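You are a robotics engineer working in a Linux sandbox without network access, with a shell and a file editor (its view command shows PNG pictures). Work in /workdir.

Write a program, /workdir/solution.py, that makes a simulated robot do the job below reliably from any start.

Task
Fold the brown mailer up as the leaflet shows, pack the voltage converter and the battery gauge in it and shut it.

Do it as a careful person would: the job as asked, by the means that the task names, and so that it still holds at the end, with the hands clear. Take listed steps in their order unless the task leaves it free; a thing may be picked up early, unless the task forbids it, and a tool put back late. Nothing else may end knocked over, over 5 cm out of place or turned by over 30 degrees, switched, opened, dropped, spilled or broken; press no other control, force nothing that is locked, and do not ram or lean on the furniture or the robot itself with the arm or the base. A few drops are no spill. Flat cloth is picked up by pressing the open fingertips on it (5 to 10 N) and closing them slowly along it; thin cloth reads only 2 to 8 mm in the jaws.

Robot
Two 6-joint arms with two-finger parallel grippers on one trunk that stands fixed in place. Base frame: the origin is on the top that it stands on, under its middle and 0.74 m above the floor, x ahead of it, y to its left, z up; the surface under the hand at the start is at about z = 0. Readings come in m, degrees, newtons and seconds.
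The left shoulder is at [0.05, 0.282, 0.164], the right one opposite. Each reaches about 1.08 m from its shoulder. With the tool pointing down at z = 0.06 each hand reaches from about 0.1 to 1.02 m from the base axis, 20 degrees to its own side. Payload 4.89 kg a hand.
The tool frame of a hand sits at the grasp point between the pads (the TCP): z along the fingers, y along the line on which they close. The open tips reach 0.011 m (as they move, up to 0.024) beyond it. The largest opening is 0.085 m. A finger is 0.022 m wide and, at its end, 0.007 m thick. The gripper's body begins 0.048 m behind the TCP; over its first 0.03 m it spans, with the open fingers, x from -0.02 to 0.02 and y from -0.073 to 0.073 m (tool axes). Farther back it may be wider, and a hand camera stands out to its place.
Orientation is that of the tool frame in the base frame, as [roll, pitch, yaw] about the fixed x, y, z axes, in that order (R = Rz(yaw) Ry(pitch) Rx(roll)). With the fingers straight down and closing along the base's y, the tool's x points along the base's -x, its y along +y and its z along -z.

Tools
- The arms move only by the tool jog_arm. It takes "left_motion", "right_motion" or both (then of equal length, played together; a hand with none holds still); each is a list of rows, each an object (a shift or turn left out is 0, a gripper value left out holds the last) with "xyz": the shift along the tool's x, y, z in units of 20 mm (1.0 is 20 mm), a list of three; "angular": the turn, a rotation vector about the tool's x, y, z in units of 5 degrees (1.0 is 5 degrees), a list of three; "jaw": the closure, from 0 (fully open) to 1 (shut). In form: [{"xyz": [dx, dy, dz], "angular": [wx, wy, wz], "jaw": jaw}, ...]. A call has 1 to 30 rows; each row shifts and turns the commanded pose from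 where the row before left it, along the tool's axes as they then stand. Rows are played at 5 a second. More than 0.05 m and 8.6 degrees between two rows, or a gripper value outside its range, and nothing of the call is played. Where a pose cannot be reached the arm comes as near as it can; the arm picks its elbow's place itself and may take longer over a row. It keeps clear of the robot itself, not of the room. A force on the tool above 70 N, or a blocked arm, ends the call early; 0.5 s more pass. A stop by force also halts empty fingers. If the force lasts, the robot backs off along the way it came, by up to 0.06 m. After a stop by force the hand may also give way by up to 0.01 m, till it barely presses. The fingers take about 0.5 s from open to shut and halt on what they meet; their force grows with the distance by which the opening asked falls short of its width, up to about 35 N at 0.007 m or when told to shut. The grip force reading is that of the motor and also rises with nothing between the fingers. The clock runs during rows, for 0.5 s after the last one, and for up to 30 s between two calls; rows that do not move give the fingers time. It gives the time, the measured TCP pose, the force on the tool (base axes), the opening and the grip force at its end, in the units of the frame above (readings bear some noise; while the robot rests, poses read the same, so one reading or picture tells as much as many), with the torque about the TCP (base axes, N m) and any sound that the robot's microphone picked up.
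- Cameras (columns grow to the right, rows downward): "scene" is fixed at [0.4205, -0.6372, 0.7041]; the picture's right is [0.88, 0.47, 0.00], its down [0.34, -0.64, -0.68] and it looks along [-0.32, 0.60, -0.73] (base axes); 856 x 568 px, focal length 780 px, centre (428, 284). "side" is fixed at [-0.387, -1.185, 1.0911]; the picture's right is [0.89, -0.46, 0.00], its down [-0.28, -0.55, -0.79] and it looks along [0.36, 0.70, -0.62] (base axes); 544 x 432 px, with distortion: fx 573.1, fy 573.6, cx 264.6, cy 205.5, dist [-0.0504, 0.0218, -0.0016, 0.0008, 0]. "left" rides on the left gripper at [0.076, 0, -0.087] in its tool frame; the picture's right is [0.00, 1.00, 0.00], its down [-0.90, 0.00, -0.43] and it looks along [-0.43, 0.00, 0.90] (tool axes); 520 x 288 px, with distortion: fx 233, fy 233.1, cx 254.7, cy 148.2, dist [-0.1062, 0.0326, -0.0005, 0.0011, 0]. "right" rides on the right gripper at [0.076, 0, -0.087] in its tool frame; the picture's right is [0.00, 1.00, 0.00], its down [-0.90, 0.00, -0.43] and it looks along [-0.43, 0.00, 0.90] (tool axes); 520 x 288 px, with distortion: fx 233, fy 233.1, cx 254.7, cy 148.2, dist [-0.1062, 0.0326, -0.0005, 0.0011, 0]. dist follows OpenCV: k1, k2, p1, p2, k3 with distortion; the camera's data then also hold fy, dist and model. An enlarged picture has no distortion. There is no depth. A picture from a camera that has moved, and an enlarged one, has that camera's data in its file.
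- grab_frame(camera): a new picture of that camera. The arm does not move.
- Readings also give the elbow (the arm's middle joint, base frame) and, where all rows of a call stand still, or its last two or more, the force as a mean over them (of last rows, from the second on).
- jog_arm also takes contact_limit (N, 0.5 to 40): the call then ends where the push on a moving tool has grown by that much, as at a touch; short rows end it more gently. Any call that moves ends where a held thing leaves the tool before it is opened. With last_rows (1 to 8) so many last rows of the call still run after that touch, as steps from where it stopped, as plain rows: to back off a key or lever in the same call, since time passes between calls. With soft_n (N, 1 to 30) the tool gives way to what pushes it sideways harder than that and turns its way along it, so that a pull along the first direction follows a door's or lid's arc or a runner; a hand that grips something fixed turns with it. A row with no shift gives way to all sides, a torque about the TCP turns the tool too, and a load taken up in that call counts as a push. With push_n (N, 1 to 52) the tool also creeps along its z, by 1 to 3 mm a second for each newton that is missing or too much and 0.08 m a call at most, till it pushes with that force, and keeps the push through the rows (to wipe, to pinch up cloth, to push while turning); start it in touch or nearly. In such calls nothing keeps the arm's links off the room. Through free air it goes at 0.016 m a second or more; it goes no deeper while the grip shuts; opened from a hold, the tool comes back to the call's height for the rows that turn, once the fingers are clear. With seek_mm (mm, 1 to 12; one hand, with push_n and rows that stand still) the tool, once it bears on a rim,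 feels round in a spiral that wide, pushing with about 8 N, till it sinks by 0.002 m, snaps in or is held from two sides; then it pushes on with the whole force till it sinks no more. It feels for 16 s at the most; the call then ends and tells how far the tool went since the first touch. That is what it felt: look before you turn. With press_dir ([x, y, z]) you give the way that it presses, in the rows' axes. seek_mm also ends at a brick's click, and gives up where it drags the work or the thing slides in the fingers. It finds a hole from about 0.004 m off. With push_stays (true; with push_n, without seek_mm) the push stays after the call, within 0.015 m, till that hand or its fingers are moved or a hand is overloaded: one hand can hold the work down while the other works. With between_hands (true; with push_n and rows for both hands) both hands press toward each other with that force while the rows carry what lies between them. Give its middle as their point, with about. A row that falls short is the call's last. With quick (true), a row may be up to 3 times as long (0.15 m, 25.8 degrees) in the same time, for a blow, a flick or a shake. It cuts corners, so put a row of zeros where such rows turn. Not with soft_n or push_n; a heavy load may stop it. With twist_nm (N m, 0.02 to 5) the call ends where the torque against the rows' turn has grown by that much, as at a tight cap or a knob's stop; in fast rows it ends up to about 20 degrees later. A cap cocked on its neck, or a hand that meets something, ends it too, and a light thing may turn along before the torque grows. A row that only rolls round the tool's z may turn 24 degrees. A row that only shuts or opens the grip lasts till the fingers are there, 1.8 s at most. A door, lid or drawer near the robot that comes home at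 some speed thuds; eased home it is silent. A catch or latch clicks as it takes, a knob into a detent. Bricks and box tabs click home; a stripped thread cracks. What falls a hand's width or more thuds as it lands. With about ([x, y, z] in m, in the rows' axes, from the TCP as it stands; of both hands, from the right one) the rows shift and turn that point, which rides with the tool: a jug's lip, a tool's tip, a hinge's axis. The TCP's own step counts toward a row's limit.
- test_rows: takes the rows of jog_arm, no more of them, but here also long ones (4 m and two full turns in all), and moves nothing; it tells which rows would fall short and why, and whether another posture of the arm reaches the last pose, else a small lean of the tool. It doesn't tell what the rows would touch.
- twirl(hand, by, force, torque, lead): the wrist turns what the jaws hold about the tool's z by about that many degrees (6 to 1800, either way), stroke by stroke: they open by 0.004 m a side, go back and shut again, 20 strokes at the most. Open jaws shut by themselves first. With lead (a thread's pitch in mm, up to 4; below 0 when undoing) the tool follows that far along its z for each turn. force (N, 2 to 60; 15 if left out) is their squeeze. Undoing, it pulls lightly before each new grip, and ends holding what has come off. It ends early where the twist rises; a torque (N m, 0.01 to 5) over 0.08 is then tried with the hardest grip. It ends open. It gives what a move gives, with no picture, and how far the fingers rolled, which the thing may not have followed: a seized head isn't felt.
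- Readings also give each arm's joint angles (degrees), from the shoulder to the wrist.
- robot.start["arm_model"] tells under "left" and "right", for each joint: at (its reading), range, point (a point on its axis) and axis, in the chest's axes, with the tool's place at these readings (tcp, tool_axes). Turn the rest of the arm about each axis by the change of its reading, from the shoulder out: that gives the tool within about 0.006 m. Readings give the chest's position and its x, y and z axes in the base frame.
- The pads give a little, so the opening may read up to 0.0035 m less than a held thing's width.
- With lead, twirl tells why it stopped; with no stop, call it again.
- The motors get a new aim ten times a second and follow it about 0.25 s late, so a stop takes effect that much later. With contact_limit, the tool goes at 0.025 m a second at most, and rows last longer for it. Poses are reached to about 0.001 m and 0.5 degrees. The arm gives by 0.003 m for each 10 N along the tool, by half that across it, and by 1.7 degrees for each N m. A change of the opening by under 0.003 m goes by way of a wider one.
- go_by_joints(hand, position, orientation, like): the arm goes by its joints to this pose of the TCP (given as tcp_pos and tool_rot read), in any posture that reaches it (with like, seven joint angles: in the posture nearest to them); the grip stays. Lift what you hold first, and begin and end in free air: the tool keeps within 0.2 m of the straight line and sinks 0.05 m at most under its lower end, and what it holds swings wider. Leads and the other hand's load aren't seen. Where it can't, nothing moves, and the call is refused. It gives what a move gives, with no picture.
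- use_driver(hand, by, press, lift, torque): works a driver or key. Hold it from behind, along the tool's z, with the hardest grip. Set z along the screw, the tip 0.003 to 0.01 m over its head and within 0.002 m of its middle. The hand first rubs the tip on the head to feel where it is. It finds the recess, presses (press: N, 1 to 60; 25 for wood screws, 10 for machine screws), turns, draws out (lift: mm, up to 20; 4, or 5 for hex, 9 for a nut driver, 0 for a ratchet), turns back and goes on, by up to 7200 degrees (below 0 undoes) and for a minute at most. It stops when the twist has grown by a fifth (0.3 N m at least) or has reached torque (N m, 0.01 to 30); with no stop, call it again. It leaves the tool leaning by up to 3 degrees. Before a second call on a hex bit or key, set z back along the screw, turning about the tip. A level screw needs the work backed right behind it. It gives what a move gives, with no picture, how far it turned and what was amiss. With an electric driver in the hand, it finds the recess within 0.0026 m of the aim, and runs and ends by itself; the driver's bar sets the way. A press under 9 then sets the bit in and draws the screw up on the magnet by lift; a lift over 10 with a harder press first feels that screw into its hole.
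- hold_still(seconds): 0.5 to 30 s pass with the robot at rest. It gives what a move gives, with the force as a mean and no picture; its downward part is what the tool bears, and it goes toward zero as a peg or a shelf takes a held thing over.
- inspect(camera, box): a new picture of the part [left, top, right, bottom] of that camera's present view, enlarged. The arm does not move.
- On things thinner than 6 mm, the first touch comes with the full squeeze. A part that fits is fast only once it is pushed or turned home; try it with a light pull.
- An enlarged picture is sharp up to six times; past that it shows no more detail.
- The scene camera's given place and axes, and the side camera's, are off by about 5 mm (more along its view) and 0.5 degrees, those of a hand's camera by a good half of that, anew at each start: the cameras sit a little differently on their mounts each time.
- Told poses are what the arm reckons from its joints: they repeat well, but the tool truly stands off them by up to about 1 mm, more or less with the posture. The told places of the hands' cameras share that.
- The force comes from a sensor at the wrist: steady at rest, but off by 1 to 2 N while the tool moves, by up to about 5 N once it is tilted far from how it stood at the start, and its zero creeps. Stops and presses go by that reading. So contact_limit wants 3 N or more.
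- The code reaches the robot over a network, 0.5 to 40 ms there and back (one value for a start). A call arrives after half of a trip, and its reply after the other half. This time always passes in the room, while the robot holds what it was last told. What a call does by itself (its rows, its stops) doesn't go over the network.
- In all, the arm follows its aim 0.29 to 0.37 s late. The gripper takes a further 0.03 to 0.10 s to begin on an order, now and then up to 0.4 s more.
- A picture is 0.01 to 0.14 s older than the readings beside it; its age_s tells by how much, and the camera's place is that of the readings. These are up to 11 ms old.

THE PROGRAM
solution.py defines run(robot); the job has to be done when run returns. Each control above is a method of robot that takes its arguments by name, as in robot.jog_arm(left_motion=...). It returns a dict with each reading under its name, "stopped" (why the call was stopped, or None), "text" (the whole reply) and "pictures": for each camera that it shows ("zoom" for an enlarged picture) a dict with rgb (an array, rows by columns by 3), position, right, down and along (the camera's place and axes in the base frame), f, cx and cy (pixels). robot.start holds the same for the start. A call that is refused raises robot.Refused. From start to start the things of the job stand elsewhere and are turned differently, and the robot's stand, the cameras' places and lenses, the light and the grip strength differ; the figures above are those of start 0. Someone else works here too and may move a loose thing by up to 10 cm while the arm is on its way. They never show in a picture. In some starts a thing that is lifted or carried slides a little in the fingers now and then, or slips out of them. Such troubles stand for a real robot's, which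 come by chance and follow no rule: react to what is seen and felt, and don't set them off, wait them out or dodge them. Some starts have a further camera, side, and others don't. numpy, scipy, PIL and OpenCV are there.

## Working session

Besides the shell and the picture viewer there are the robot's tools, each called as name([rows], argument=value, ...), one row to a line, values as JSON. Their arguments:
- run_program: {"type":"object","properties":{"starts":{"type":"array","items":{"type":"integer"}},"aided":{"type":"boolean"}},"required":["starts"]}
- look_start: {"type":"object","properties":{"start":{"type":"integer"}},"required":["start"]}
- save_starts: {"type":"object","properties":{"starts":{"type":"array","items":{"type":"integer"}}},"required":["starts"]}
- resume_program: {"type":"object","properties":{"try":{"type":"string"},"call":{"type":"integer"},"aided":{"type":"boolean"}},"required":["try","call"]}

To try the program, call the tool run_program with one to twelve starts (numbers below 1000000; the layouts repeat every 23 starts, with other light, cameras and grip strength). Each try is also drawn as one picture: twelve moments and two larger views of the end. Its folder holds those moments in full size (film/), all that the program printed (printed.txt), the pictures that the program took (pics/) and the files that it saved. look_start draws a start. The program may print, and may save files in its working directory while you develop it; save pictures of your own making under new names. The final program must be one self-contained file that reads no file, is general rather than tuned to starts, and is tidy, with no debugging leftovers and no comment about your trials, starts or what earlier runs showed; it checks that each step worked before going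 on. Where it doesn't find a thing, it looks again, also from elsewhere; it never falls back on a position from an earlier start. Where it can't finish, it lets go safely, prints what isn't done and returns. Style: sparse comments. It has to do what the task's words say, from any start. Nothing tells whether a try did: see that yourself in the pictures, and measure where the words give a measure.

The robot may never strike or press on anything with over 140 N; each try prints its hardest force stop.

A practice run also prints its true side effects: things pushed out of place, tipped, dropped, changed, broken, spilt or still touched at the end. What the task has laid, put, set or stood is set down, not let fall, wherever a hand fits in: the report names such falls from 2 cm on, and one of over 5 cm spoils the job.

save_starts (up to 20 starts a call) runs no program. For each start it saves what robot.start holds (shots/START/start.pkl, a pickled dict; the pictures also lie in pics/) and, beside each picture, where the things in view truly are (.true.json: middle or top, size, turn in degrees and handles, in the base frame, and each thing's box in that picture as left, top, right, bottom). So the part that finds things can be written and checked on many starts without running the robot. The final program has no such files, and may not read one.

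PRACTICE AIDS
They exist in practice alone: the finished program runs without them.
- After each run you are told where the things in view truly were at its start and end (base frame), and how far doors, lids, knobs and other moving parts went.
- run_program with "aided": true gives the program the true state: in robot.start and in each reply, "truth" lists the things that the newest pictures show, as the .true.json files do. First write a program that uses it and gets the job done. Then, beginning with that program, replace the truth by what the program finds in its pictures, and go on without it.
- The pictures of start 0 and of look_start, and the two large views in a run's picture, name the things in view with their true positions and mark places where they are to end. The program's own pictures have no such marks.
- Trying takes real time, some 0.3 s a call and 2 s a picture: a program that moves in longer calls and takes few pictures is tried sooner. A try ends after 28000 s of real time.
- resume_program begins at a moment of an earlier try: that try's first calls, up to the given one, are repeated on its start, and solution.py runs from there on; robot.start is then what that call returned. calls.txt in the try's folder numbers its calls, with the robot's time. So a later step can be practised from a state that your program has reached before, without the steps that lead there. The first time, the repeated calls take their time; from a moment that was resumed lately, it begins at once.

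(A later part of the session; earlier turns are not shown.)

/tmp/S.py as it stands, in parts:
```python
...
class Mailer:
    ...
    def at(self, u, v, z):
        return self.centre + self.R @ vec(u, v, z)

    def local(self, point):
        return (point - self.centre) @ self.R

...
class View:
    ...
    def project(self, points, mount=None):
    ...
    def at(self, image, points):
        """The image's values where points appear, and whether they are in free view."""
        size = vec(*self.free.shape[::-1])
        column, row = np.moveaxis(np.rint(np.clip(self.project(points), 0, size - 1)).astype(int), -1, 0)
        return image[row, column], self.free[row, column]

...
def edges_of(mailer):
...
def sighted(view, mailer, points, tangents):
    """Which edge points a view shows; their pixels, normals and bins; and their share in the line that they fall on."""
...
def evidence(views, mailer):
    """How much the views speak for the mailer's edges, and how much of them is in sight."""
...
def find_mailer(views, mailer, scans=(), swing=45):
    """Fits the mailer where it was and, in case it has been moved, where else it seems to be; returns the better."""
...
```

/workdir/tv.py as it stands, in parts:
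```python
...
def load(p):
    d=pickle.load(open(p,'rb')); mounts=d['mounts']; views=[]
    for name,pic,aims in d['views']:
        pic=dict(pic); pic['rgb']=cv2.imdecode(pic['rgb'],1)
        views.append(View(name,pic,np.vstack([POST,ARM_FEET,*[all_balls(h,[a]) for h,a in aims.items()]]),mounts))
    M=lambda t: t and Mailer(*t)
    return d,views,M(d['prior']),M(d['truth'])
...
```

```bash
cd /workdir; for n in 2 3 1 5; do echo "== $n"; ./lg.sh 055_start$n 0 170; done
```

```text
== 2
[26] survey err -0.2 -0.4 0.4 agree 0.27 leaf [ -0.12 0. 186. ] [-0.35 0.35] things 2 ; [26] P r0 r20 73,0 ; [58] P l1 r20 61,9 ; [83] P l1 r13 4,72 ; [109] slide ; [126] P l-1 r20 9,28 ; [156] slide ; [172] P l-1 r18 4,0,0,0,0,6 ; [226] slide
[242] seen err 1.1 -2.2 0.7 moved 1 -1 0 agree 0.37 | true | est ; [242] P r1 r16 0,0,0,0,0,0
[296] seen err -0.5 -2.4 -0.4 moved 0 -2 0 agree 0.39 | true front=89 | est front=76
[297] ["left hand OOR: row 22 (row 22: the arm would meet the robot's body; short by 0.02 m and 7.0 degrees)"]
left [0.1828, 0.2707, 0.1576] [-159.0, 22.4, 48.3] elbow [-0.1509, 0.421, 0.533]
right [0.4588, -0.4702, 0.3802] [179.9, 0.0, -180.0] elbow [-0.0349, -0.364, 0.5749]
packing: a hand cannot reach its place
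[308] ["left hand OOR: row 22 (row 22: the arm would meet the robot's body; short by 0.015 m and 5.0 degrees)"]
left [0.1798, 0.2676, 0.1522] [-159.4, 23.2, 46.5] elbow [-0.1491, 0.423, 0.534]
right [0.459, -0.4703, 0.3792] [180.0, -0.1, 179.7] elbow [-0.035, -0.3649, 0.5752]
packing: a hand cannot reach its place
[318] seen err -0.2 -2.1 -0.2 moved -0 -2 -0 agree 0.41 | true | est
[319] ["left hand OOR: row 22 (row 22: the arm would meet the robot's body; short by 0.02 m and 7.0 degrees)"]
left [0.1831, 0.2733, 0.158] [-158.7, 22.1, 48.9] elbow [-0.153, 0.4189, 0.5319]
right [0.4587, -0.4696, 0.3805] [179.9, 0.1, -180.0] elbow [-0.035, -0.364, 0.5741]
logged:2035 < do:1875 < do:2037 < run:2043
[319] FAIL RuntimeError('a hand cannot reach its place') front=89 back=87 o+=90 fe+=89 be+=89 o-=90 fe-=89 be-=89
== 3
[25] survey err 0.5 -1.6 0.0 agree 0.27 leaf [ -0.1 -0.03 182. ] [-0.35 0.35] things 2
[28] thing ([-5, -1], 2) close 0.87 ([-4, -1], 2) ; [39] P l0 r20 40,0 ; [69] P l1 r20 73,6 ; [87] slide ; [101] P r-1 r16 2,25 ; [127] slide
[159] seen err 2.1 0.2 0.5 moved 2 0 0 agree 0.36 | true | est ; [159] P l1 r20 8,20 ; [184] slide
[201] seen err 0.1 -2.0 -0.3 moved -1 -2 -0 agree 0.37 | true | est ; [201] P l1 r15 4,3,0,0,0,6 ; [256] slide ; [271] P r-1 r17 0,3,0,0,0,0
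rolling the ends: the wall's tab did not click home
[338] seen err -0.4 -1.7 0.4 moved 1 -1 0 agree 0.37 | true o-=0 t-=-2 i-=10 | est i-=0 ; [338] P r-1 r18 0,3,0,0 ; [380] slide
[396] seen err -0.2 -2.2 0.2 moved -1 -3 1 agree 0.39 | true | est ; [396] P l0 r7 0
[399] thing ([-4, -1], 1) close 0.85 ([-1, 0], 1)
[404] ['heard: thud']
[416] seen err -0.2 -2.4 0.2 moved -0 -2 0 agree 0.39 | true | est ; [440] slide ; [454] P l0 r7 0
[457] thing ([0, -1], -1) close 0.86 ([1, 0], -1)
[477] stock [[0.224, 0.34]] [-24]
[479] thing ([0, 0], -1) close 0.88 ([1, 1], 2) ; [489] P l0 r6 0
[491] thing ([-1, 1], 0) close 0.76 ([-2, -1], 0)
logged:2035 < do:1875 < do:2037 < run:2043
[496] FAIL RuntimeError('the fingers did not close on the thing') front=91 back=87 o+=90 fe+=89 be+=89 o-=90 t-=91 i-=89 fe-=90 be-=89
== 1
[25] survey err -0.2 -0.6 -0.6 agree 0.25 leaf [ -0.07 -0.09 178. ] [-0.35 0.402] things 2 ; [25] P l0 r19 1,0 ; [55] P r-1 r20 84,6
[77] seen err -1.2 0.1 -0.6 moved -1 -2 -1 agree 0.26 | true | est front=88 ; [77] slide
[92] seen err -0.0 -1.1 -0.5 moved -0 1 -1 agree 0.29 | true front=80 | est front=90 ; [92] P r-1 r14 0,48 ; [119] slide
[133] seen err 1.1 0.1 -0.3 moved -1 -1 -0 agree 0.27 | true | est floor=-12 front=96 back=8 ; [133] P r-1 r6 10,20 ; [159] P l1 r15 0,3,0,0,0,0 ; [212] slide ; [227] P r-1 r14 0,3,0,2,0,0 ; [282] P l0 r7 0
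[284] thing ([-3, 0], -1) close 0.81 ([-8, 0], -1)
[305] stock [[0.332, 0.28]] [-23] ; [305] P r0 r6 1
[307] thing ([-2, -1], 1) close 0.75 ([4, 0], 1)
[330] stock [] [-23, 28] ; [330] P r-1 r20 2,1 ; [351] P r-1 r20 2,0 ; [377] slide ; [393] P l1 r20 6,0
[427] seen err 0.2 9.3 0.4 BAD moved 16 22 14 agree 0.33 | true back=91 lid=9 w+=43 | est back=100 lid=0 ; [427] slide
[430] confirm: truly off 0.2 9.3 0.4
[442] seen err 0.1 1.2 -0.4 moved 0 1 -1 agree 0.35 | true back=91 lid=9 | est back=97 lid=0 ; [442] P l1 r13 6,0
[468] seen err -0.4 2.9 -0.5 moved 0 -0 -0 agree 0.34 | true lid=7 | est lid=0 ; [468] P l1 r3 4,2
[498] seen err -0.9 5.1 -0.4 BAD moved -1 -1 -1 agree 0.36 | true lid=9 | est back=92 lid=0 ; [498] P l1 r10 2,0,10
[501] confirm: truly off -0.9 5.1 -0.4
[533] seen err -0.4 0.8 -0.1 moved -3 -1 -4 agree 0.41 | true lid=81 flap=98 | est lid=87 flap=90
[533] DONE front=90 back=91 lid=81 flap=98 o+=90 fe+=89 be+=90 w+=91 o-=90 fe-=89 be-=90 w-=92
== 5
[23] survey err -0.0 -1.1 -0.5 agree 0.27 leaf [ -0.08 -0.09 178. ] [-0.35 0.402] things 2
[26] thing ([0, 0], -1) close 0.77 ([2, 1], 2) ; [37] P l0 r20 56,0 ; [68] P r-1 r11 108,6 ; [91] slide ; [107] P r-1 r20 0,49 ; [131] slide ; [145] P r-1 r14 10,20 ; [168] slide
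[183] seen err 0.6 -1.8 -0.3 moved 0 1 -1 agree 0.32 | true | est front=87 ; [183] P l1 r18 0,3,0,0,0,0 ; [237] slide ; [254] P l-1 r16 0,3,0,0,0,0
[311] seen err -0.6 -0.5 -0.7 moved -1 -1 -0 agree 0.40 | true front=89 | est front=78 ; [311] P l0 r7 2
[314] thing ([-5, 2], 1) close 0.83 ([-7, -1], 1)
[336] seen err -0.1 2.1 -0.1 moved 3 1 0 agree 0.42 | true front=89 | est
[336] stock [[0.28, 0.34]] [-25] ; [336] P r0 r6 1
[340] thing ([0, 0], 0) close 0.75 ([2, 1], 0)
[360] stock [] [-25, 27] ; [360] P r1 r20 2,0 ; [382] P l-1 r20 6,0 ; [403] slide
[418] seen err -0.7 -2.5 0.0 moved 0 -0 0 agree 0.40 | true | est ; [418] P l-1 r12 4,2 ; [448] P r1 r9 5,0,10
[481] seen err -0.3 6.4 0.4 BAD moved -1 -1 1 agree 0.38 | true front=86 | est lid=83
[481] DONE front=86 back=91 lid=91 flap=88 o+=90 fe+=89 be+=90 w+=93 o-=90 fe-=89 be-=90 w-=90
```

```bash
cd /workdir; for n in 6 9 13 14; do echo "== $n"; ./lg.sh 055_start$n 0 170; done
```

```text
== 6
[25] survey err 0.2 0.2 0.1 agree 0.21 leaf [ 0.39 -0.07 352. ] [-0.05 0.626] things 2
[27] thing ([-2, 1], -1) close 0.78 ([-3, -1], -1) ; [39] P l0 r9 0,0 ; [70] P l1 r11 60,3 ; [96] slide ; [112] P l-1 r13 0,48 ; [140] slide ; [154] P l-1 r7 0,20 ; [183] P l-1 r8 0,20 ; [212] slide ; [227] P r1 r9 5,32 ; [255] slide ; [272] P r-1 r18 0,1,0,2,0,0 ; [325] slide ; [342] P r1 r6 0,3,0,0,0,0 ; [400] slide ; [416] P r0 r6 1
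[419] thing ([-4, -3], -2) close 0.84 ([-3, -1], 1)
[442] stock [[0.28, -0.34]] [-23] ; [442] P l0 r6 1
[446] thing ([-3, -1], 0) close 0.79 ([0, -1], 0)
[465] stock [] [-23, 28] ; [465] P r1 r20 2,0
[489] seen err -1.1 5.3 -0.2 BAD moved -1 -0 -0 agree 0.30 | true | est ; [489] slide
[492] confirm: truly off -1.1 5.3 -0.2
[504] seen err -1.1 3.2 -0.2 BAD moved -1 1 -0 agree 0.32 | true | est ; [504] P l-1 r13 4,2
[525] seen err -0.2 3.9 -0.2 BAD moved -1 0 -0 agree 0.31 | true | est ; [525] slide
[539] seen err -0.7 4.1 0.3 BAD moved -2 -1 1 agree 0.33 | true | est ; [539] P r1 r12 4,2
[542] confirm: truly off -0.7 4.1 0.3
[569] seen err -0.6 6.2 0.3 BAD moved -0 0 0 agree 0.33 | true | est ; [569] P r1 r9 2,0,4
[571] confirm: truly off -0.6 6.2 0.3
[603] seen err -1.2 -5.5 -0.7 BAD moved -3 -5 -6 agree 0.32 | true front=91 lid=82 flap=97 | est back=81 lid=76 flap=90 ; [603] P r1 r9 2,0,10
[606] confirm: truly off -1.2 -5.5 -0.7
[637] seen err -0.5 -5.5 -0.6 BAD moved -1 -9 -2 agree 0.40 | true front=89 back=91 | est front=95
[637] DONE front=89 back=91 lid=91 flap=88 o+=90 fe+=89 be+=90 w+=93 o-=90 fe-=89 be-=89 w-=94
== 9
[25] survey err 0.2 -0.9 -0.3 agree 0.24 leaf [ -0.11 -0.04 188. ] [-0.35 0.35] things 2 ; [25] P l0 r19 1,0 ; [56] P l-1 r20 60,3 ; [78] slide ; [92] P l1 r20 0,59 ; [119] slide ; [135] P l-1 r13 5,20 ; [161] slide ; [176] P l-1 r18 0,1,0,0,0,0 ; [234] slide
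[249] seen err 0.3 -0.8 -0.0 moved 1 1 0 agree 0.37 | true | est front=82 ; [249] P r1 r18 4,0,0,0,0,2
[302] seen err 0.1 -0.7 -0.3 moved 2 -1 0 agree 0.39 | true front=89 | est front=81
[305] thing ([-2, 1], 1) close 0.90 ([-1, 2], 1) ; [316] P l0 r7 0
[319] thing ([-1, 0], 0) close 0.88 ([-2, -1], 0)
packing: the fingers did not close on the thing
[333] seen err 0.2 -0.6 -0.3 moved 0 -1 -0 agree 0.39 | true front=89 | est front=81 ; [359] slide ; [375] P l0 r7 0
[377] thing ([-3, 1], 0) close 0.88 ([-2, -1], 0)
[395] seen err 0.8 -1.4 -0.4 moved -2 -1 -1 agree 0.37 | true | est front=69
[395] stock [[0.094, 0.26]] [23] ; [395] P l0 r4 0
[398] thing ([-1, -1], -2) close 0.89 ([2, 1], -2)
[417] seen err 0.1 -1.1 0.3 moved 4 1 2 agree 0.37 | true front=91 | est front=68
[417] stock [] [23, -28] ; [417] P r1 r20 2,0 ; [429] P r1 r20 2,0 ; [452] P l-1 r20 6,0
[475] seen err -0.0 -2.9 -0.6 moved -4 -0 0 agree 0.37 | true back=91 lid=12 w-=46 | est back=99 lid=0 w-=37 ; [475] P l-1 r0 4,0
[501] seen err 0.6 -2.2 0.3 moved 1 0 0 agree 0.35 | true lid=8 | est lid=0 ; [501] P r1 r5 4,2
[533] seen err 0.3 -1.6 0.1 moved -0 -0 0 agree 0.39 | true lid=9 | est lid=0 flap=44 ; [533] P r1 r7 2,0,10
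[569] seen err -0.9 -1.8 0.7 moved -1 -2 0 agree 0.42 | true | est front=76
[569] DONE front=89 back=91 lid=91 flap=88 o+=90 fe+=89 be+=90 w+=90 o-=90 t-=94 i-=86 fe-=89 be-=90 w-=89
== 13
[21] survey err 0.4 -0.8 -0.0 agree 0.29 leaf [ -0.14 -0.06 168. ] [-0.35 0.302] things 2
[24] thing ([26, -51], 2) close 0.49 ([6, 10], 86)
clearing the work place: a thing does not lie where it was
[63] thing ([-1, -1], 2) close 0.74 ([-4, -2], -1) ; [75] P r0 r19 3,0 ; [107] P l1 r12 60,6 ; [127] slide ; [143] P l1 r20 4,56 ; [173] slide ; [191] P r1 r20 9,24 ; [215] slide ; [260] P l-1 r10 4,0,0,0,2,6 ; [316] slide ; [333] P r1 r8 4,0,0,0,0,6
[387] seen err -1.2 -0.9 -0.4 moved -0 -1 -0 agree 0.37 | true front=89 | est front=80 ; [387] P l0 r6 0
[390] thing ([0, -2], -1) close 0.77 ([-3, 1], -1)
[410] seen err -0.9 -2.8 -0.5 moved 2 0 2 agree 0.37 | true front=89 | est
[410] stock [[0.24, 0.28]] [-24] ; [410] P l0 r4 1
[412] thing ([-1, -1], 1) close 0.74 ([-3, -2], 1)
[420] ['the left forearm leant on something, up to 23 N']
left [0.2445, 0.0666, 0.0343] [-179.7, 12.1, -132.3] elbow [0.0921, 0.3711, 0.585]
right [0.4602, -0.4701, 0.3804] [-179.8, 0.3, 179.6] elbow [-0.0349, -0.3649, 0.5749]
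[421] ['the left forearm leant on something, up to 20 N']
left [0.2433, 0.0674, 0.0339] [179.9, 12.0, -132.4] elbow [0.0908, 0.371, 0.5849]
right [0.4603, -0.4701, 0.3804] [-179.8, 0.3, 179.6] elbow [-0.0349, -0.3649, 0.5749]
[422] ['the left forearm leant on something, up to 8 N']
left [0.2431, 0.0678, 0.1097] [179.9, 11.9, -132.4] elbow [0.0452, 0.4268, 0.589]
right [0.4603, -0.47, 0.3803] [-179.8, 0.2, 179.6] elbow [-0.0349, -0.3649, 0.5749]
[431] seen err -0.8 -1.1 -0.6 moved -4 10 -4 agree 0.39 | true | est
[431] stock [] [-24, 26] ; [431] P r1 r20 2,0 ; [456] slide
[469] seen err -0.6 -3.6 -0.7 BAD moved 0 -1 -1 agree 0.40 | true | est ; [469] P l-1 r11 4,2
[492] seen err -0.3 -2.6 0.3 moved -6 1 1 agree 0.30 | true lid=16 flap=32 w-=53 | est back=96 lid=0 flap=0 w+=96 w-=27 ; [492] slide
[508] seen err -0.7 -2.0 -0.4 moved 0 -3 -1 agree 0.29 | true back=82 lid=13 flap=32 w+=90 w-=53 | est lid=0 flap=0 w+=96 w-=27 ; [508] P l-1 r20 6,0
[532] seen err -0.3 -2.4 0.4 moved -2 -0 1 agree 0.32 | true lid=10 flap=29 w+=90 | est lid=0 flap=0 ; [532] slide
[547] seen err 1.0 -1.7 -0.5 moved -0 -2 -1 agree 0.27 | true back=82 lid=10 flap=28 | est back=89 lid=0 flap=0 ; [547] P l-1 r18 6,2
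[574] seen err 0.5 -2.4 -0.7 moved 1 -1 -1 agree 0.39 | true back=82 lid=13 | est back=89 lid=0 flap=43 ; [574] P r1 r7 17,2,6
[609] seen err -0.4 4.4 0.1 BAD moved -0 -0 1 agree 0.42 | true | est front=78
[609] DONE front=90 back=91 lid=92 flap=88 o+=90 fe+=89 be+=90 w+=90 o-=90 fe-=89 be-=90 w-=95
== 14
[24] survey err -0.2 -0.2 0.2 agree 0.26 leaf [ -0.09 0. 180. ] [-0.302 0.402] things 2
[26] thing ([-2, -1], -2) close 0.78 ([-3, -1], 1) ; [38] P l0 r19 1,0 ; [70] P l1 r20 60,3 ; [92] P l1 r18 4,76 ; [117] slide ; [131] P r-1 r17 10,20 ; [157] P l1 r15 0,3,0,0,0,0 ; [213] slide ; [228] P l-1 r11 0,0,0,0,0,0 ; [284] P l0 r7 0
[287] thing ([-1, 0], 2) close 0.83 ([3, 2], 2)
[305] stock [[0.26, 0.3]] [-25] ; [305] P l0 r6 1
[307] thing ([-1, -1], 0) close 0.75 ([-2, -2], 0)
[326] stock [] [-25, 27] ; [326] P l-1 r20 2,0 ; [351] slide
[367] seen err 0.6 -1.4 0.4 moved -0 -1 0 agree 0.40 | true | est front=80 ; [367] P r1 r14 4,2
[392] seen err 1.0 -2.1 0.3 moved 1 -1 0 agree 0.39 | true | est front=76 ; [392] slide
[409] seen err 0.3 -2.8 0.3 moved -0 2 1 agree 0.38 | true front=82 | est ; [409] P r1 r13 4,2 ; [443] P r1 r7 2,0,2
[478] DONE front=89 back=91 lid=91 flap=88 o+=90 fe+=89 be+=90 w+=95 o-=90 fe-=89 be-=90 w-=92
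```

```bash
cd /workdir; cat tw.sh tt.sh | head -20; ./tt.sh 055_start1 501 528 200 | sed 's/o+=90 fe+=[0-9]* be+=[0-9]*//; s/o-=90//; s/[ti][+-]=[0-9]* //g; s/[fb]e[+-]=[0-9]* //g'
```

```text
#!/bin/bash
# tw.sh run from to hand : one hand and the wall folds only
awk -v a=$2 -v b=$3 '$1>=a && $1<=b' runs/$1/trace.txt | python3 -c "
import sys,re
for l in sys.stdin:
    p=l.strip().split('|'); h=[x for x in p[1:-1] if x.strip().startswith('$4')]
    f=' '.join(x for x in p[-1].split() if re.match(r'(${5:-[oti][+-]|back|front})=',x))
    print(re.sub(r' \d+ j| seconds|contact_l','',p[0]), h[0].replace(', ',',').strip()[2:] if h else '', f)
"
#!/bin/bash
# tt.sh run from to [width]
awk -v a=$2 -v b=$3 '$1>=a && $1<=b' runs/$1/trace.txt | sed -E 's/ be[+-]=-[23][0-9]//g; s/contact_l/cl/; s/seconds=//; s/, /,/g; s/ 0.002 / /; s/\| box/|/' | cut -c1-${4:-230}
502 1556 j R=1  | r [-100.9,6.3,93.3] o0.0 F[0.5,0.4,1.4] | 0.331 0.041 131.0 0 front=89 o+=90 back=85  w+=91 lid=9 w-=92 flap=36
503 1558 j R=8 cl=4.0 STOP | r [-101.1,6.1,82.8] o0.0 F[-0.3,-0.1,2.0] | 0.331 0.041 131.0 0 front=89 o+=90 back=85  w+=91 lid=9 w-=92 flap=36
504 1560 j R=6 push_n=30 push_stay=True  | r [-102.2,5.1,81.5] o0.0 F[-0.2,4.9,27.7] | 0.331 0.041 131.0 0 front=89 o+=90 back=85  w+=91 lid=9 
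505 1565 j L=22  | l [9.7,94.9,207.3] o45.2 F[0.9,-0.6,-0.6] | r [-102.0,5.1,81.4] o0.0 F[0.0,0.9,28.3] | 0.331 0.041 131.0 0 front=89 o+=90 back=85  
506 1567 j L=7 cl=25  | l [9.3,66.1,197.3] o45.2 F[1.3,-0.1,-0.3] | r [-102.1,5.0,81.4] o0.0 F[-0.1,1.6,28.1] | 0.331 0.041 131.0 0 front=89 o+=90 back=85 
507 1570 j L=8 cl=25  | l [9.3,42.8,178.1] o47.9 F[1.4,-0.1,1.3] | r [-102.1,5.0,81.3] o0.0 F[0.2,2.6,30.4] | 0.331 0.041 131.0 0 front=89 o+=90 back=87 o-
508 1573 j L=10 cl=25  | l [8.7,20.0,153.2] o48.5 F[3.4,-3.0,6.1] | r [-102.2,5.0,81.3] o0.0 F[-0.8,3.1,31.8] | 0.331 0.041 131.0 0 front=89 o+=90 back=87 
509 1576 j L=12 cl=25  | l [8.9,-11.4,121.1] o44.0 F[2.4,-3.5,4.2] | r [-101.6,4.3,81.2] o0.0 F[-0.7,1.0,30.0] | 0.331 0.04 131.0 0 front=89 o+=90 back=87 
510 1579 j L=11 cl=25  | l [10.1,-29.9,93.2] o29.9 F[2.6,1.4,5.4] | r [-102.8,3.5,80.7] o0.0 F[0.4,2.2,30.7] | 0.335 0.045 127.0 0 front=89 o+=90 back=87 o
511 1581 j L=7 cl=25  | l [11.3,-38.8,79.5] o60.9 F[-0.6,5.1,3.4] | r [-103.4,2.4,80.4] o0.0 F[0.6,1.2,28.2] | 0.337 0.047 125.0 0 front=83 o+=90 back=87 o
512 1583 j L=4 cl=25  | l [10.8,-39.1,79.2] o60.4 F[3.1,-1.8,2.9] | r [-104.2,3.0,80.3] o0.0 F[0.7,1.1,28.5] | 0.337 0.048 125.0 0 front=83 o+=90 back=87 o
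513 1585 j L=6 cl=12 STOP | l [10.8,-39.3,72.9] o60.4 F[2.1,-0.7,3.6] | r [-104.3,2.9,80.3] o0.0 F[0.2,0.7,28.2] | 0.337 0.048 125.0 0 front=83 o+=90 back=
514 1587 h 2  | l [10.9,-39.2,73.2] o60.4 F[2.2,-1.0,5.3] | r [-104.3,2.9,80.3] o0.0 F[0.3,0.8,28.4] | 0.337 0.048 125.0 0 front=83 o+=90 back=87  w+=
515 1589 j L=3  | l [11.8,-46.1,126.7] o60.0 F[2.3,-0.7,0.8] | r [-104.3,2.9,80.2] o0.0 F[0.1,0.4,28.5] | 0.337 0.048 125.0 0 front=83 o+=90 back=87  
516 1593 j L=18  | l [30.8,-85.0,59.3] o0.0 F[2.9,-0.2,1.8] | r [-104.3,2.9,80.2] o0.0 F[0.3,2.2,30.4] | 0.337 0.048 125.0 0 front=83 o+=90 back=87  w
517 1594 j L=1  | l [26.4,-78.3,59.1] o0.0 F[5.0,-6.0,2.1] | r [-103.9,4.2,79.9] o0.0 F[-1.8,2.6,29.8] | 0.333 0.044 129.0 0 front=84 o+=90 back=87  w
518 1597 j L=12 cl=5 STOP | l [17.1,-73.3,59.6] o0.0 F[3.1,-2.0,1.8] | r [-104.7,5.4,79.7] o0.0 F[-2.8,3.4,28.6] | 0.325 0.038 135.0 0 front=90 o+=90 back=
519 1598 j L=1  | l [14.1,-104.4,59.9] o0.0 F[3.1,-1.0,1.9] | r [-104.7,5.4,79.7] o0.0 F[-2.8,3.0,28.5] | 0.325 0.038 135.0 0 front=90 o+=90 back=91  
520 1599 j R=3  | l [14.1,-104.3,59.6] o0.0 F[3.1,-0.6,1.8] | r [-125.3,8.6,118.7] o0.0 F[1.2,0.2,0.3] | 0.325 0.038 135.0 0 front=90 o+=90 back=91  w
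521 1604 j L=19  | r [-124.8,8.7,118.9] o0.0 F[1.0,-0.3,0.9] | 0.325 0.038 135.0 0 front=90 o+=90 back=91  w+=91 lid=81 w-=92 flap=98
522 1605 j L=1  | r [-124.8,8.7,118.9] o0.0 F[0.8,-0.2,0.6] | 0.325 0.038 135.0 0 front=90 o+=90 back=91  w+=91 lid=81 w-=92 flap=98
523 1610 j R=22  | 0.325 0.038 135.0 0 front=90 o+=90 back=91  w+=91 lid=81 w-=92 flap=98
524 1611 j R=1  | 0.325 0.038 135.0 0 front=90 o+=90 back=91  w+=91 lid=81 w-=92 flap=98
525 1615 j L=20  | l [16.5,-26.5,287.4] o84.8 F[2.5,-1.8,1.1] | 0.325 0.038 135.0 0 front=90 o+=90 back=91  w+=91 lid=81 w-=92 flap=98
526 1616 j L=1  | l [13.4,-27.6,286.5] o84.8 F[2.6,-1.5,1.3] | 0.325 0.038 135.0 0 front=90 o+=90 back=91  w+=91 lid=81 w-=92 flap=98
528 1621 j L=20  | 0.325 0.038 135.0 0 front=90 o+=90 back=91  w+=91 lid=81 w-=92 flap=98
```

View /workdir/runs/055_start1/film.png

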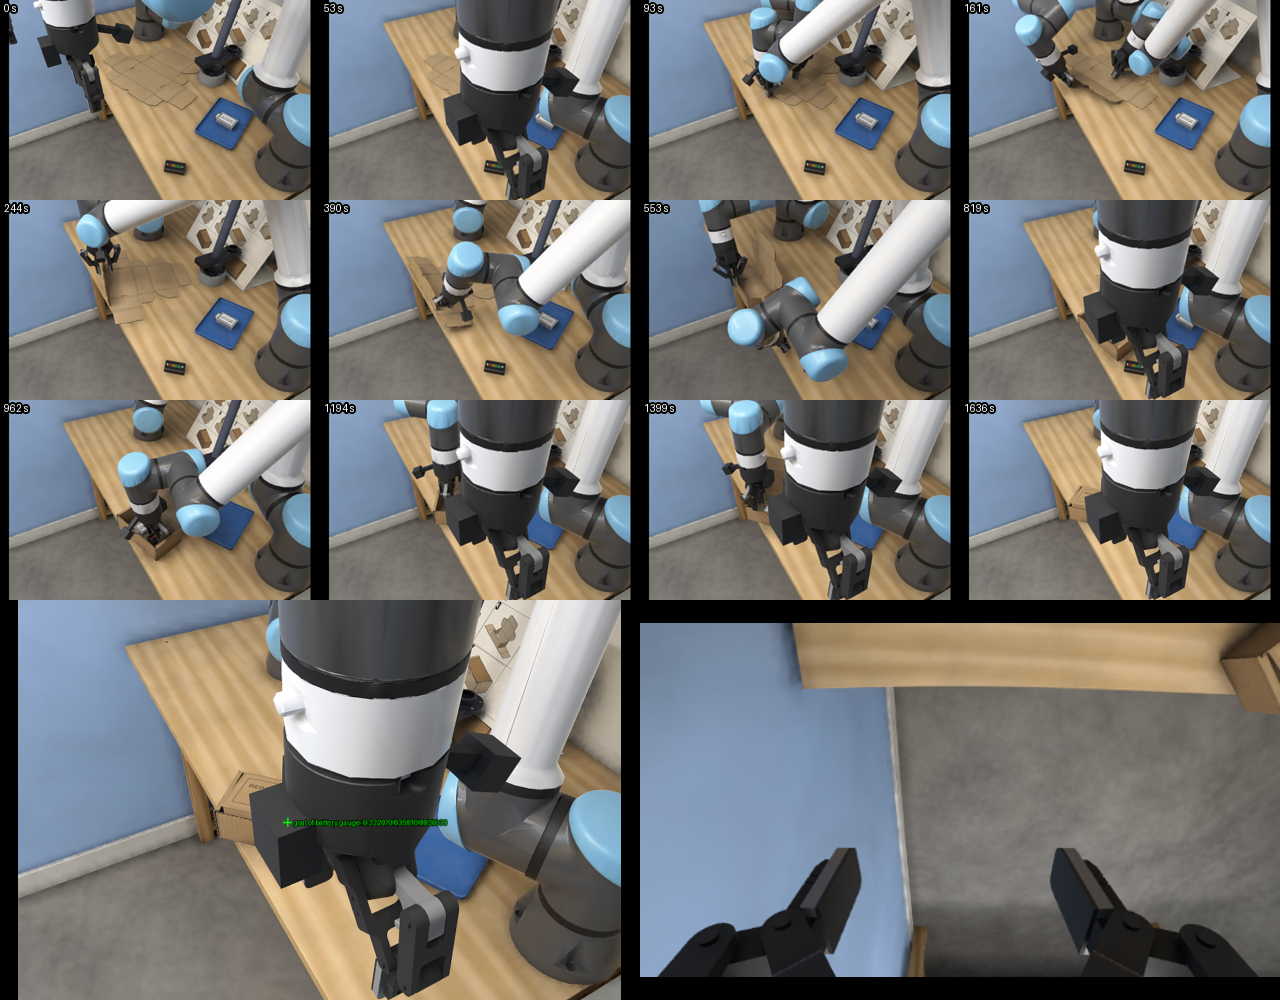

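```bash
cd /workdir; ./tw.sh 055_start1 505 520 l 'front|back|lid|flap|w[+-]'; echo; ./tw.sh 055_start6 574 590 r 'front|back|lid|flap|w[+-]'; echo;  ./tw.sh 055_start6 609 625 r 'front|back|lid|flap|w[+-]'; echo; ./tw.sh 055_start14 449 466 r 'front|back|lid|flap|w[+-]'
```

```text
505 L=22   [9.7,94.9,207.3] o45.2 F[0.9,-0.6,-0.6] front=89 back=85 w+=91 lid=9 w-=92 flap=36
506 L=7 =25   [9.3,66.1,197.3] o45.2 F[1.3,-0.1,-0.3] front=89 back=85 w+=91 lid=9 w-=92 flap=36
507 L=8 =25   [9.3,42.8,178.1] o47.9 F[1.4,-0.1,1.3] front=89 back=87 w+=91 lid=17 w-=92 flap=49
508 L=10 =25   [8.7,20.0,153.2] o48.5 F[3.4,-3.0,6.1] front=89 back=87 w+=91 lid=30 w-=92 flap=94
509 L=12 =25   [8.9,-11.4,121.1] o44.0 F[2.4,-3.5,4.2] front=89 back=87 w+=91 lid=52 w-=92 flap=115
510 L=11 =25   [10.1,-29.9,93.2] o29.9 F[2.6,1.4,5.4] front=89 back=87 w+=91 lid=70 w-=92 flap=137
511 L=7 =25   [11.3,-38.8,79.5] o60.9 F[-0.6,5.1,3.4] front=83 back=87 w+=91 lid=79 w-=92 flap=96
512 L=4 =25   [10.8,-39.1,79.2] o60.4 F[3.1,-1.8,2.9] front=83 back=87 w+=91 lid=86 w-=92 flap=92
513 L=6 =12 STOP  [10.8,-39.3,72.9] o60.4 F[2.1,-0.7,3.6] front=83 back=87 w+=91 lid=91 w-=92 flap=88
514 1587 h=2   [10.9,-39.2,73.2] o60.4 F[2.2,-1.0,5.3] front=83 back=87 w+=91 lid=91 w-=92 flap=88
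515 L=3   [11.8,-46.1,126.7] o60.0 F[2.3,-0.7,0.8] front=83 back=87 w+=91 lid=81 w-=92 flap=95
516 L=18   [30.8,-85.0,59.3] o0.0 F[2.9,-0.2,1.8] front=83 back=87 w+=91 lid=81 w-=92 flap=95
517 L=1   [26.4,-78.3,59.1] o0.0 F[5.0,-6.0,2.1] front=84 back=87 w+=91 lid=81 w-=92 flap=96
518 L=12 =5 STOP  [17.1,-73.3,59.6] o0.0 F[3.1,-2.0,1.8] front=90 back=87 w+=91 lid=81 w-=92 flap=98
519 L=1   [14.1,-104.4,59.9] o0.0 F[3.1,-1.0,1.9] front=90 back=91 w+=91 lid=81 w-=92 flap=98
520 R=3   [14.1,-104.3,59.6] o0.0 F[3.1,-0.6,1.8] front=90 back=91 w+=91 lid=81 w-=92 flap=98

574 L=6 push_n=30 push_stay=True    w+=93 flap=39 w-=95 back=90 front=89
575 R=22   [9.5,95.4,207.5] o45.1 F[0.0,-1.3,1.7] w+=93 flap=39 w-=95 back=90 front=89
576 R=7 =25   [8.8,68.9,197.5] o45.1 F[0.4,-0.4,2.7] w+=93 flap=39 w-=95 back=90 front=89
577 R=8 =25   [9.1,44.1,178.1] o47.3 F[-0.2,-1.9,4.6] w+=93 flap=63 w-=95 lid=6 back=91 front=89
578 R=10 =25   [9.2,21.0,152.1] o48.1 F[0.8,-1.4,5.7] w+=93 flap=106 w-=95 lid=20 back=91 front=89
579 R=12 =25   [9.3,-8.4,120.9] o44.3 F[-2.5,-0.5,5.4] w+=93 flap=122 w-=95 lid=38 back=91 front=89
580 R=11 =25   [10.3,-30.7,93.0] o29.6 F[-0.5,5.2,1.6] w+=93 flap=137 w-=95 lid=70 back=91 front=89
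581 R=7 =25   [10.3,-38.5,79.6] o60.9 F[-1.8,4.5,1.2] w+=93 flap=96 w-=95 lid=80 back=91 front=83
582 R=4 =25   [12.4,-38.0,79.0] o61.1 F[0.6,1.2,4.7] w+=93 flap=92 w-=95 lid=86 back=91 front=83
583 R=6 =12 STOP  [12.1,-38.2,72.9] o60.5 F[0.3,-1.6,4.5] w+=93 flap=88 w-=95 lid=91 back=91 front=83
584 1840 h=2   [12.2,-38.3,73.2] o60.5 F[-0.0,-2.0,5.0] w+=93 flap=88 w-=95 lid=91 back=91 front=83
585 R=3   [13.2,-45.8,126.2] o60.1 F[0.7,-1.0,0.3] w+=93 flap=95 w-=95 lid=81 back=91 front=83
586 R=6   [31.3,-72.7,65.7] o0.0 F[0.9,-1.0,0.2] w+=93 flap=95 w-=95 lid=81 back=91 front=84
587 R=1   [26.9,-64.0,67.0] o0.0 F[3.2,-7.0,1.5] w+=93 flap=98 w-=95 lid=82 back=91 front=91
588 R=12 =5   [17.1,-64.5,66.1] o0.0 F[3.8,-9.2,1.6] w+=93 flap=98 w-=95 lid=82 back=91 front=91
589 R=1   [12.8,-95.1,66.8] o0.0 F[-0.2,-0.6,0.0] w+=93 flap=97 w-=95 lid=82 back=91 front=91
590 L=3   [12.7,-95.0,66.8] o0.0 F[0.2,-1.2,0.6] w+=93 flap=97 w-=95 lid=82 back=91 front=91

609 L=6 push_n=30 push_stay=True    w+=93 flap=97 w-=95 lid=82 back=90 front=91
610 R=25   [8.1,-25.3,74.9] o73.5 F[0.6,0.9,6.7] w+=93 flap=89 w-=95 lid=91 back=91 front=89
611 R=1   [8.3,-27.1,73.0] o73.5 F[-0.3,-0.1,4.6] w+=93 flap=89 w-=95 lid=91 back=91 front=89
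612 R=6 =25   [8.3,-33.9,74.6] o48.1 F[0.4,0.8,5.9] w+=93 flap=88 w-=95 lid=91 back=91 front=89
613 R=4 =25   [8.4,-29.7,71.5] o47.7 F[2.9,-4.5,26.7] w+=93 flap=85 w-=95 lid=94 back=91 front=89
614 R=12 =25   [7.7,-51.5,90.1] o29.2 F[0.9,0.1,-0.4] w+=93 flap=88 w-=95 lid=92 back=91 front=89
615 R=4 =25   [8.0,-51.4,91.0] o29.2 F[1.2,-0.1,-0.9] w+=93 flap=88 w-=95 lid=92 back=91 front=89
616 R=4 =25   [7.6,-51.4,92.1] o29.2 F[0.1,0.2,-0.4] w+=93 flap=88 w-=95 lid=92 back=91 front=89
617 R=5 =25   [7.4,-55.5,86.5] o60.1 F[-0.3,-0.1,0.0] w+=93 flap=88 w-=95 lid=91 back=91 front=89
618 R=4 =25   [8.0,-55.4,85.0] o60.1 F[0.3,-1.2,0.8] w+=93 flap=88 w-=95 lid=91 back=91 front=89
619 R=6 =12   [8.1,-55.5,73.2] o60.1 F[-0.4,-1.3,1.7] w+=93 flap=88 w-=95 lid=91 back=91 front=89
620 1923 h=2   [8.2,-55.5,73.2] o60.1 F[-0.5,-0.3,1.9] w+=93 flap=88 w-=95 lid=91 back=91 front=89
621 R=3   [7.2,-63.0,127.5] o60.1 F[0.4,-1.2,0.3] w+=93 flap=88 w-=95 lid=91 back=91 front=89
622 R=17   [20.8,-111.0,59.0] o0.0 F[0.1,-1.1,0.0] w+=93 flap=88 w-=94 lid=91 back=91 front=89
623 R=1   [21.1,-94.9,59.1] o0.0 F[0.4,-0.4,0.0] w+=93 flap=88 w-=94 lid=91 back=91 front=89
624 R=13 =5   [21.6,-76.3,59.0] o0.0 F[0.6,-0.6,-0.3] w+=93 flap=88 w-=94 lid=91 back=91 front=89
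625 R=1   [20.9,-110.3,59.5] o0.0 F[-0.6,-0.7,0.2] w+=93 flap=88 w-=94 lid=91 back=91 front=89

449 L=6 push_n=30 push_stay=True    front=89 w+=98 back=89 flap=38 w-=92
450 R=20   [9.4,89.6,207.3] o45.0 F[1.6,0.4,-1.0] front=89 w+=98 back=89 flap=38 w-=92
451 R=9 =25   [9.9,60.5,199.3] o45.0 F[1.7,1.7,0.5] front=89 w+=98 back=89 lid=2 flap=40 w-=92
452 R=8 =25   [9.7,35.9,179.3] o47.7 F[2.0,0.4,2.8] front=89 w+=98 back=91 lid=7 flap=64 w-=92
453 R=10 =25   [9.7,13.5,152.3] o48.0 F[0.0,-0.1,3.1] front=89 w+=98 back=91 lid=20 flap=98 w-=92
454 R=12 =25 STOP  [10.3,-15.9,121.4] o44.0 F[-0.2,1.2,1.1] front=89 w+=95 back=91 lid=44 flap=113 w-=92
455 R=1 =25   [10.5,-16.4,120.8] o44.0 F[3.0,0.1,2.7] front=89 w+=95 back=91 lid=45 flap=112 w-=92
456 R=11 =25   [9.8,-44.1,93.1] o29.1 F[-1.5,-4.9,-0.3] front=89 w+=95 back=91 lid=74 flap=108 w-=92
457 R=7 =25   [10.2,-56.0,80.0] o60.5 F[-0.2,-0.3,0.1] front=88 w+=95 back=91 lid=80 flap=97 w-=92
458 R=4 =25   [10.2,-55.1,79.2] o60.8 F[0.6,-0.3,1.8] front=88 w+=95 back=91 lid=86 flap=93 w-=92
459 R=6 =12 STOP  [9.9,-54.2,72.3] o60.8 F[0.3,-1.0,3.6] front=88 w+=95 back=91 lid=91 flap=88 w-=92
460 1356 h=2   [10.0,-55.0,72.4] o60.8 F[0.3,-0.4,3.1] front=88 w+=95 back=91 lid=91 flap=88 w-=92
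461 R=3   [10.0,-63.2,125.8] o60.5 F[0.2,-0.1,-0.5] front=88 w+=95 back=91 lid=91 flap=88 w-=92
462 R=17   [25.8,-98.2,63.6] o0.0 F[0.3,-0.0,-1.1] front=88 w+=95 back=91 lid=91 flap=88 w-=92
463 R=1   [25.5,-82.4,63.7] o0.0 F[0.4,-0.4,-1.1] front=88 w+=95 back=91 lid=91 flap=88 w-=92
464 R=12 =5 STOP  [25.5,-68.9,63.8] o0.0 F[-0.3,-0.5,-0.9] front=89 w+=95 back=91 lid=91 flap=88 w-=92
465 R=1   [26.1,-99.8,62.8] o0.0 F[0.3,-0.1,-0.9] front=89 w+=95 back=91 lid=91 flap=88 w-=92
466 L=3   [26.0,-99.8,62.9] o0.0 F[-0.3,-0.2,-0.8] front=89 w+=95 back=91 lid=91 flap=88 w-=92
```

```bash
cd /workdir; cat tv.py ev.py; for r in 9 6 5 1; do echo $r; grep -c . runs/055_start$r/log.txt; ls runs/055_start$r/*locate.pkl | xargs -n1 basename | tr '\n' ' '; echo; grep 'seen err' runs/055_start$r/log.txt | cut -d' ' -f1 | tr '\n' ' '; echo; done
```

```text
"""helpers to load vision dumps"""
import glob, os, sys
exec(open('/tmp/S.py').read())
def load(p):
    d=pickle.load(open(p,'rb')); mounts=d['mounts']; views=[]
    for name,pic,aims in d['views']:
        pic=dict(pic); pic['rgb']=cv2.imdecode(pic['rgb'],1)
        views.append(View(name,pic,np.vstack([POST,ARM_FEET,*[all_balls(h,[a]) for h,a in aims.items()]]),mounts))
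    M=lambda t: t and Mailer(*t)
    return d,views,M(d['prior']),M(d['truth'])
def bench_of(p):
    d=pickle.load(open(os.path.dirname(p)+'/d01_survey.pkl','rb'))
    b=Bench.__new__(Bench); b.__dict__.update(d['bench']); b.tray=Block(*d['tray']); return b
"""re-run find_mailer on locate dumps: ev.py part nparts globs"""
exec(open('tv.py').read())
k,n=int(sys.argv[1]),int(sys.argv[2])
files=sorted(f for g in sys.argv[3:] for f in glob.glob(g))[k::n]
ag=[]
for p in files:
    d,views,prior,truth=load(p)
    if not truth: continue
    m=find_mailer(views,prior,d['scans']); a=agreement(views,m); ag.append(a)
    e=(*(truth.local(m.centre)[:2]*1000),wrap(m.yaw-truth.yaw))
    names={'front','back',*(nm for s in d['scans'] for nm in s[0])}-{'floor'}
    off={nm:(round(m.folds[nm]),round(truth.folds[nm])) for nm in names if abs(m.folds[nm]-truth.folds[nm])>7 and not (nm[0] in('top','inner') and truth.folds['outer',nm[1]]>80)}
    if max(map(abs,e))>2.2 or off or a<.2: print(p[5:].replace('_start','/').replace('_locate.pkl',''),'%.1f %.1f %.1f'%e,'a%.2f'%a,' '.join('%s=%d/%d'%(short(k),*v) for k,v in off.items()),flush=True)
print('agree',np.percentile(ag,[0,5,25,50,75]).round(2),len(ag))
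9
74
d03_locate.pkl d05_locate.pkl d07_locate.pkl d09_locate.pkl d11_locate.pkl d13_locate.pkl d15_locate.pkl d17_locate.pkl d19_locate.pkl d21_locate.pkl d24_locate.pkl d25_locate.pkl d28_locate.pkl d31_locate.pkl d35_locate.pkl d38_locate.pkl d40_locate.pkl d42_locate.pkl d44_locate.pkl d46_locate.pkl d48_locate.pkl 
[56] [78] [92] [119] [135] [161] [176] [234] [249] [302] [333] [341] [375] [395] [417] [429] [452] [475] [501] [533] [569] 
6
78
d04_locate.pkl d06_locate.pkl d08_locate.pkl d10_locate.pkl d12_locate.pkl d14_locate.pkl d16_locate.pkl d18_locate.pkl d20_locate.pkl d22_locate.pkl d24_locate.pkl d26_locate.pkl d28_locate.pkl d30_locate.pkl d33_locate.pkl d37_locate.pkl d40_locate.pkl d42_locate.pkl d44_locate.pkl d46_locate.pkl d48_locate.pkl d50_locate.pkl d52_locate.pkl 
[70] [96] [112] [140] [154] [183] [212] [227] [255] [272] [325] [342] [400] [416] [442] [465] [489] [504] [525] [539] [569] [603] [637] 
5
60
d04_locate.pkl d06_locate.pkl d08_locate.pkl d10_locate.pkl d12_locate.pkl d14_locate.pkl d16_locate.pkl d18_locate.pkl d20_locate.pkl d22_locate.pkl d25_locate.pkl d29_locate.pkl d32_locate.pkl d34_locate.pkl d36_locate.pkl d38_locate.pkl d40_locate.pkl 
[68] [91] [107] [131] [145] [168] [183] [237] [254] [311] [336] [360] [382] [403] [418] [448] [481] 
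1
66
d03_locate.pkl d05_locate.pkl d07_locate.pkl d09_locate.pkl d11_locate.pkl d13_locate.pkl d15_locate.pkl d17_locate.pkl d19_locate.pkl d22_locate.pkl d26_locate.pkl d29_locate.pkl d31_locate.pkl d33_locate.pkl d35_locate.pkl d37_locate.pkl d39_locate.pkl d41_locate.pkl d43_locate.pkl 
[55] [77] [92] [119] [133] [159] [212] [227] [282] [305] [330] [351] [377] [393] [427] [442] [468] [498] [533] 
```

```bash
cd /workdir; export OMP_NUM_THREADS=1; cat > ov.py <<'E'
"""ov.py dumps…: pictures (left) and with truth (green) and fit (red)"""
exec(open('tv.py').read())
rows=[]
for p in sys.argv[1:]:
    d,views,prior,truth=load(p); m=find_mailer(views,prior,d.get('scans',())); row=[]
    print(p,'ev fit %.0f true %.0f prior %.0f'%tuple(evidence(views,x)[0] for x in (m,truth,prior)),(truth.local(m.centre)*1000).round(1),{k:(round(m.folds[k]),round(truth.folds[k]),round(prior.folds[k])) for k in ('front','back','lid','flap')})
    for v in views[:2]:
        c=v.project(truth.at(0,0.02,.05)).astype(int); K=2.4; x0,y0=c[0]-80,c[1]-75
        A=np.array([[K,0,-K*x0],[0,K,-K*y0]]); im=cv2.warpAffine(np.ascontiguousarray(v.rgb[...,::-1]),A,(384,330),flags=cv2.INTER_CUBIC); o=im.copy()
        for mm,col in ((truth,(0,255,0)),(m,(0,0,255))):
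            for q in sighted(v,mm,*edges_of(mm))[1]: cv2.circle(o,tuple(np.rint((q-(x0,y0))*K).astype(int)),1,col,-1)
        row+=[im,o]
    rows.append(np.hstack(row+[np.zeros_like(row[0])]*(4-len(row))))
cv2.imwrite('v.png',np.vstack(rows))
E
python ov.py runs/055_start9/d31_locate.pkl runs/055_start6/d48_locate.pkl runs/055_start5/d40_locate.pkl runs/055_start1/d43_locate.pkl
```

```text
runs/055_start9/d31_locate.pkl ev fit 298 true 281 prior 257 [ 0.8 -1.4  0. ] {'front': (69, 91, 93), 'back': (86, 86, 86), 'lid': (0, 1, 0), 'flap': (0, 0, 0)}
runs/055_start6/d48_locate.pkl ev fit 205 true 230 prior 211 [-0.6  6.2  0. ] {'front': (85, 89, 89), 'back': (92, 90, 89), 'lid': (0, 1, 0), 'flap': (37, 39, 39)}
runs/055_start5/d40_locate.pkl ev fit 162 true 197 prior 191 [-0.3  6.4  0. ] {'front': (84, 86, 94), 'back': (87, 91, 87), 'lid': (83, 91, 89), 'flap': (90, 88, 90)}
runs/055_start1/d43_locate.pkl ev fit 173 true 195 prior 131 [-0.4  0.8  0. ] {'front': (90, 90, 87), 'back': (92, 91, 92), 'lid': (87, 81, 89), 'flap': (90, 98, 90)}
```

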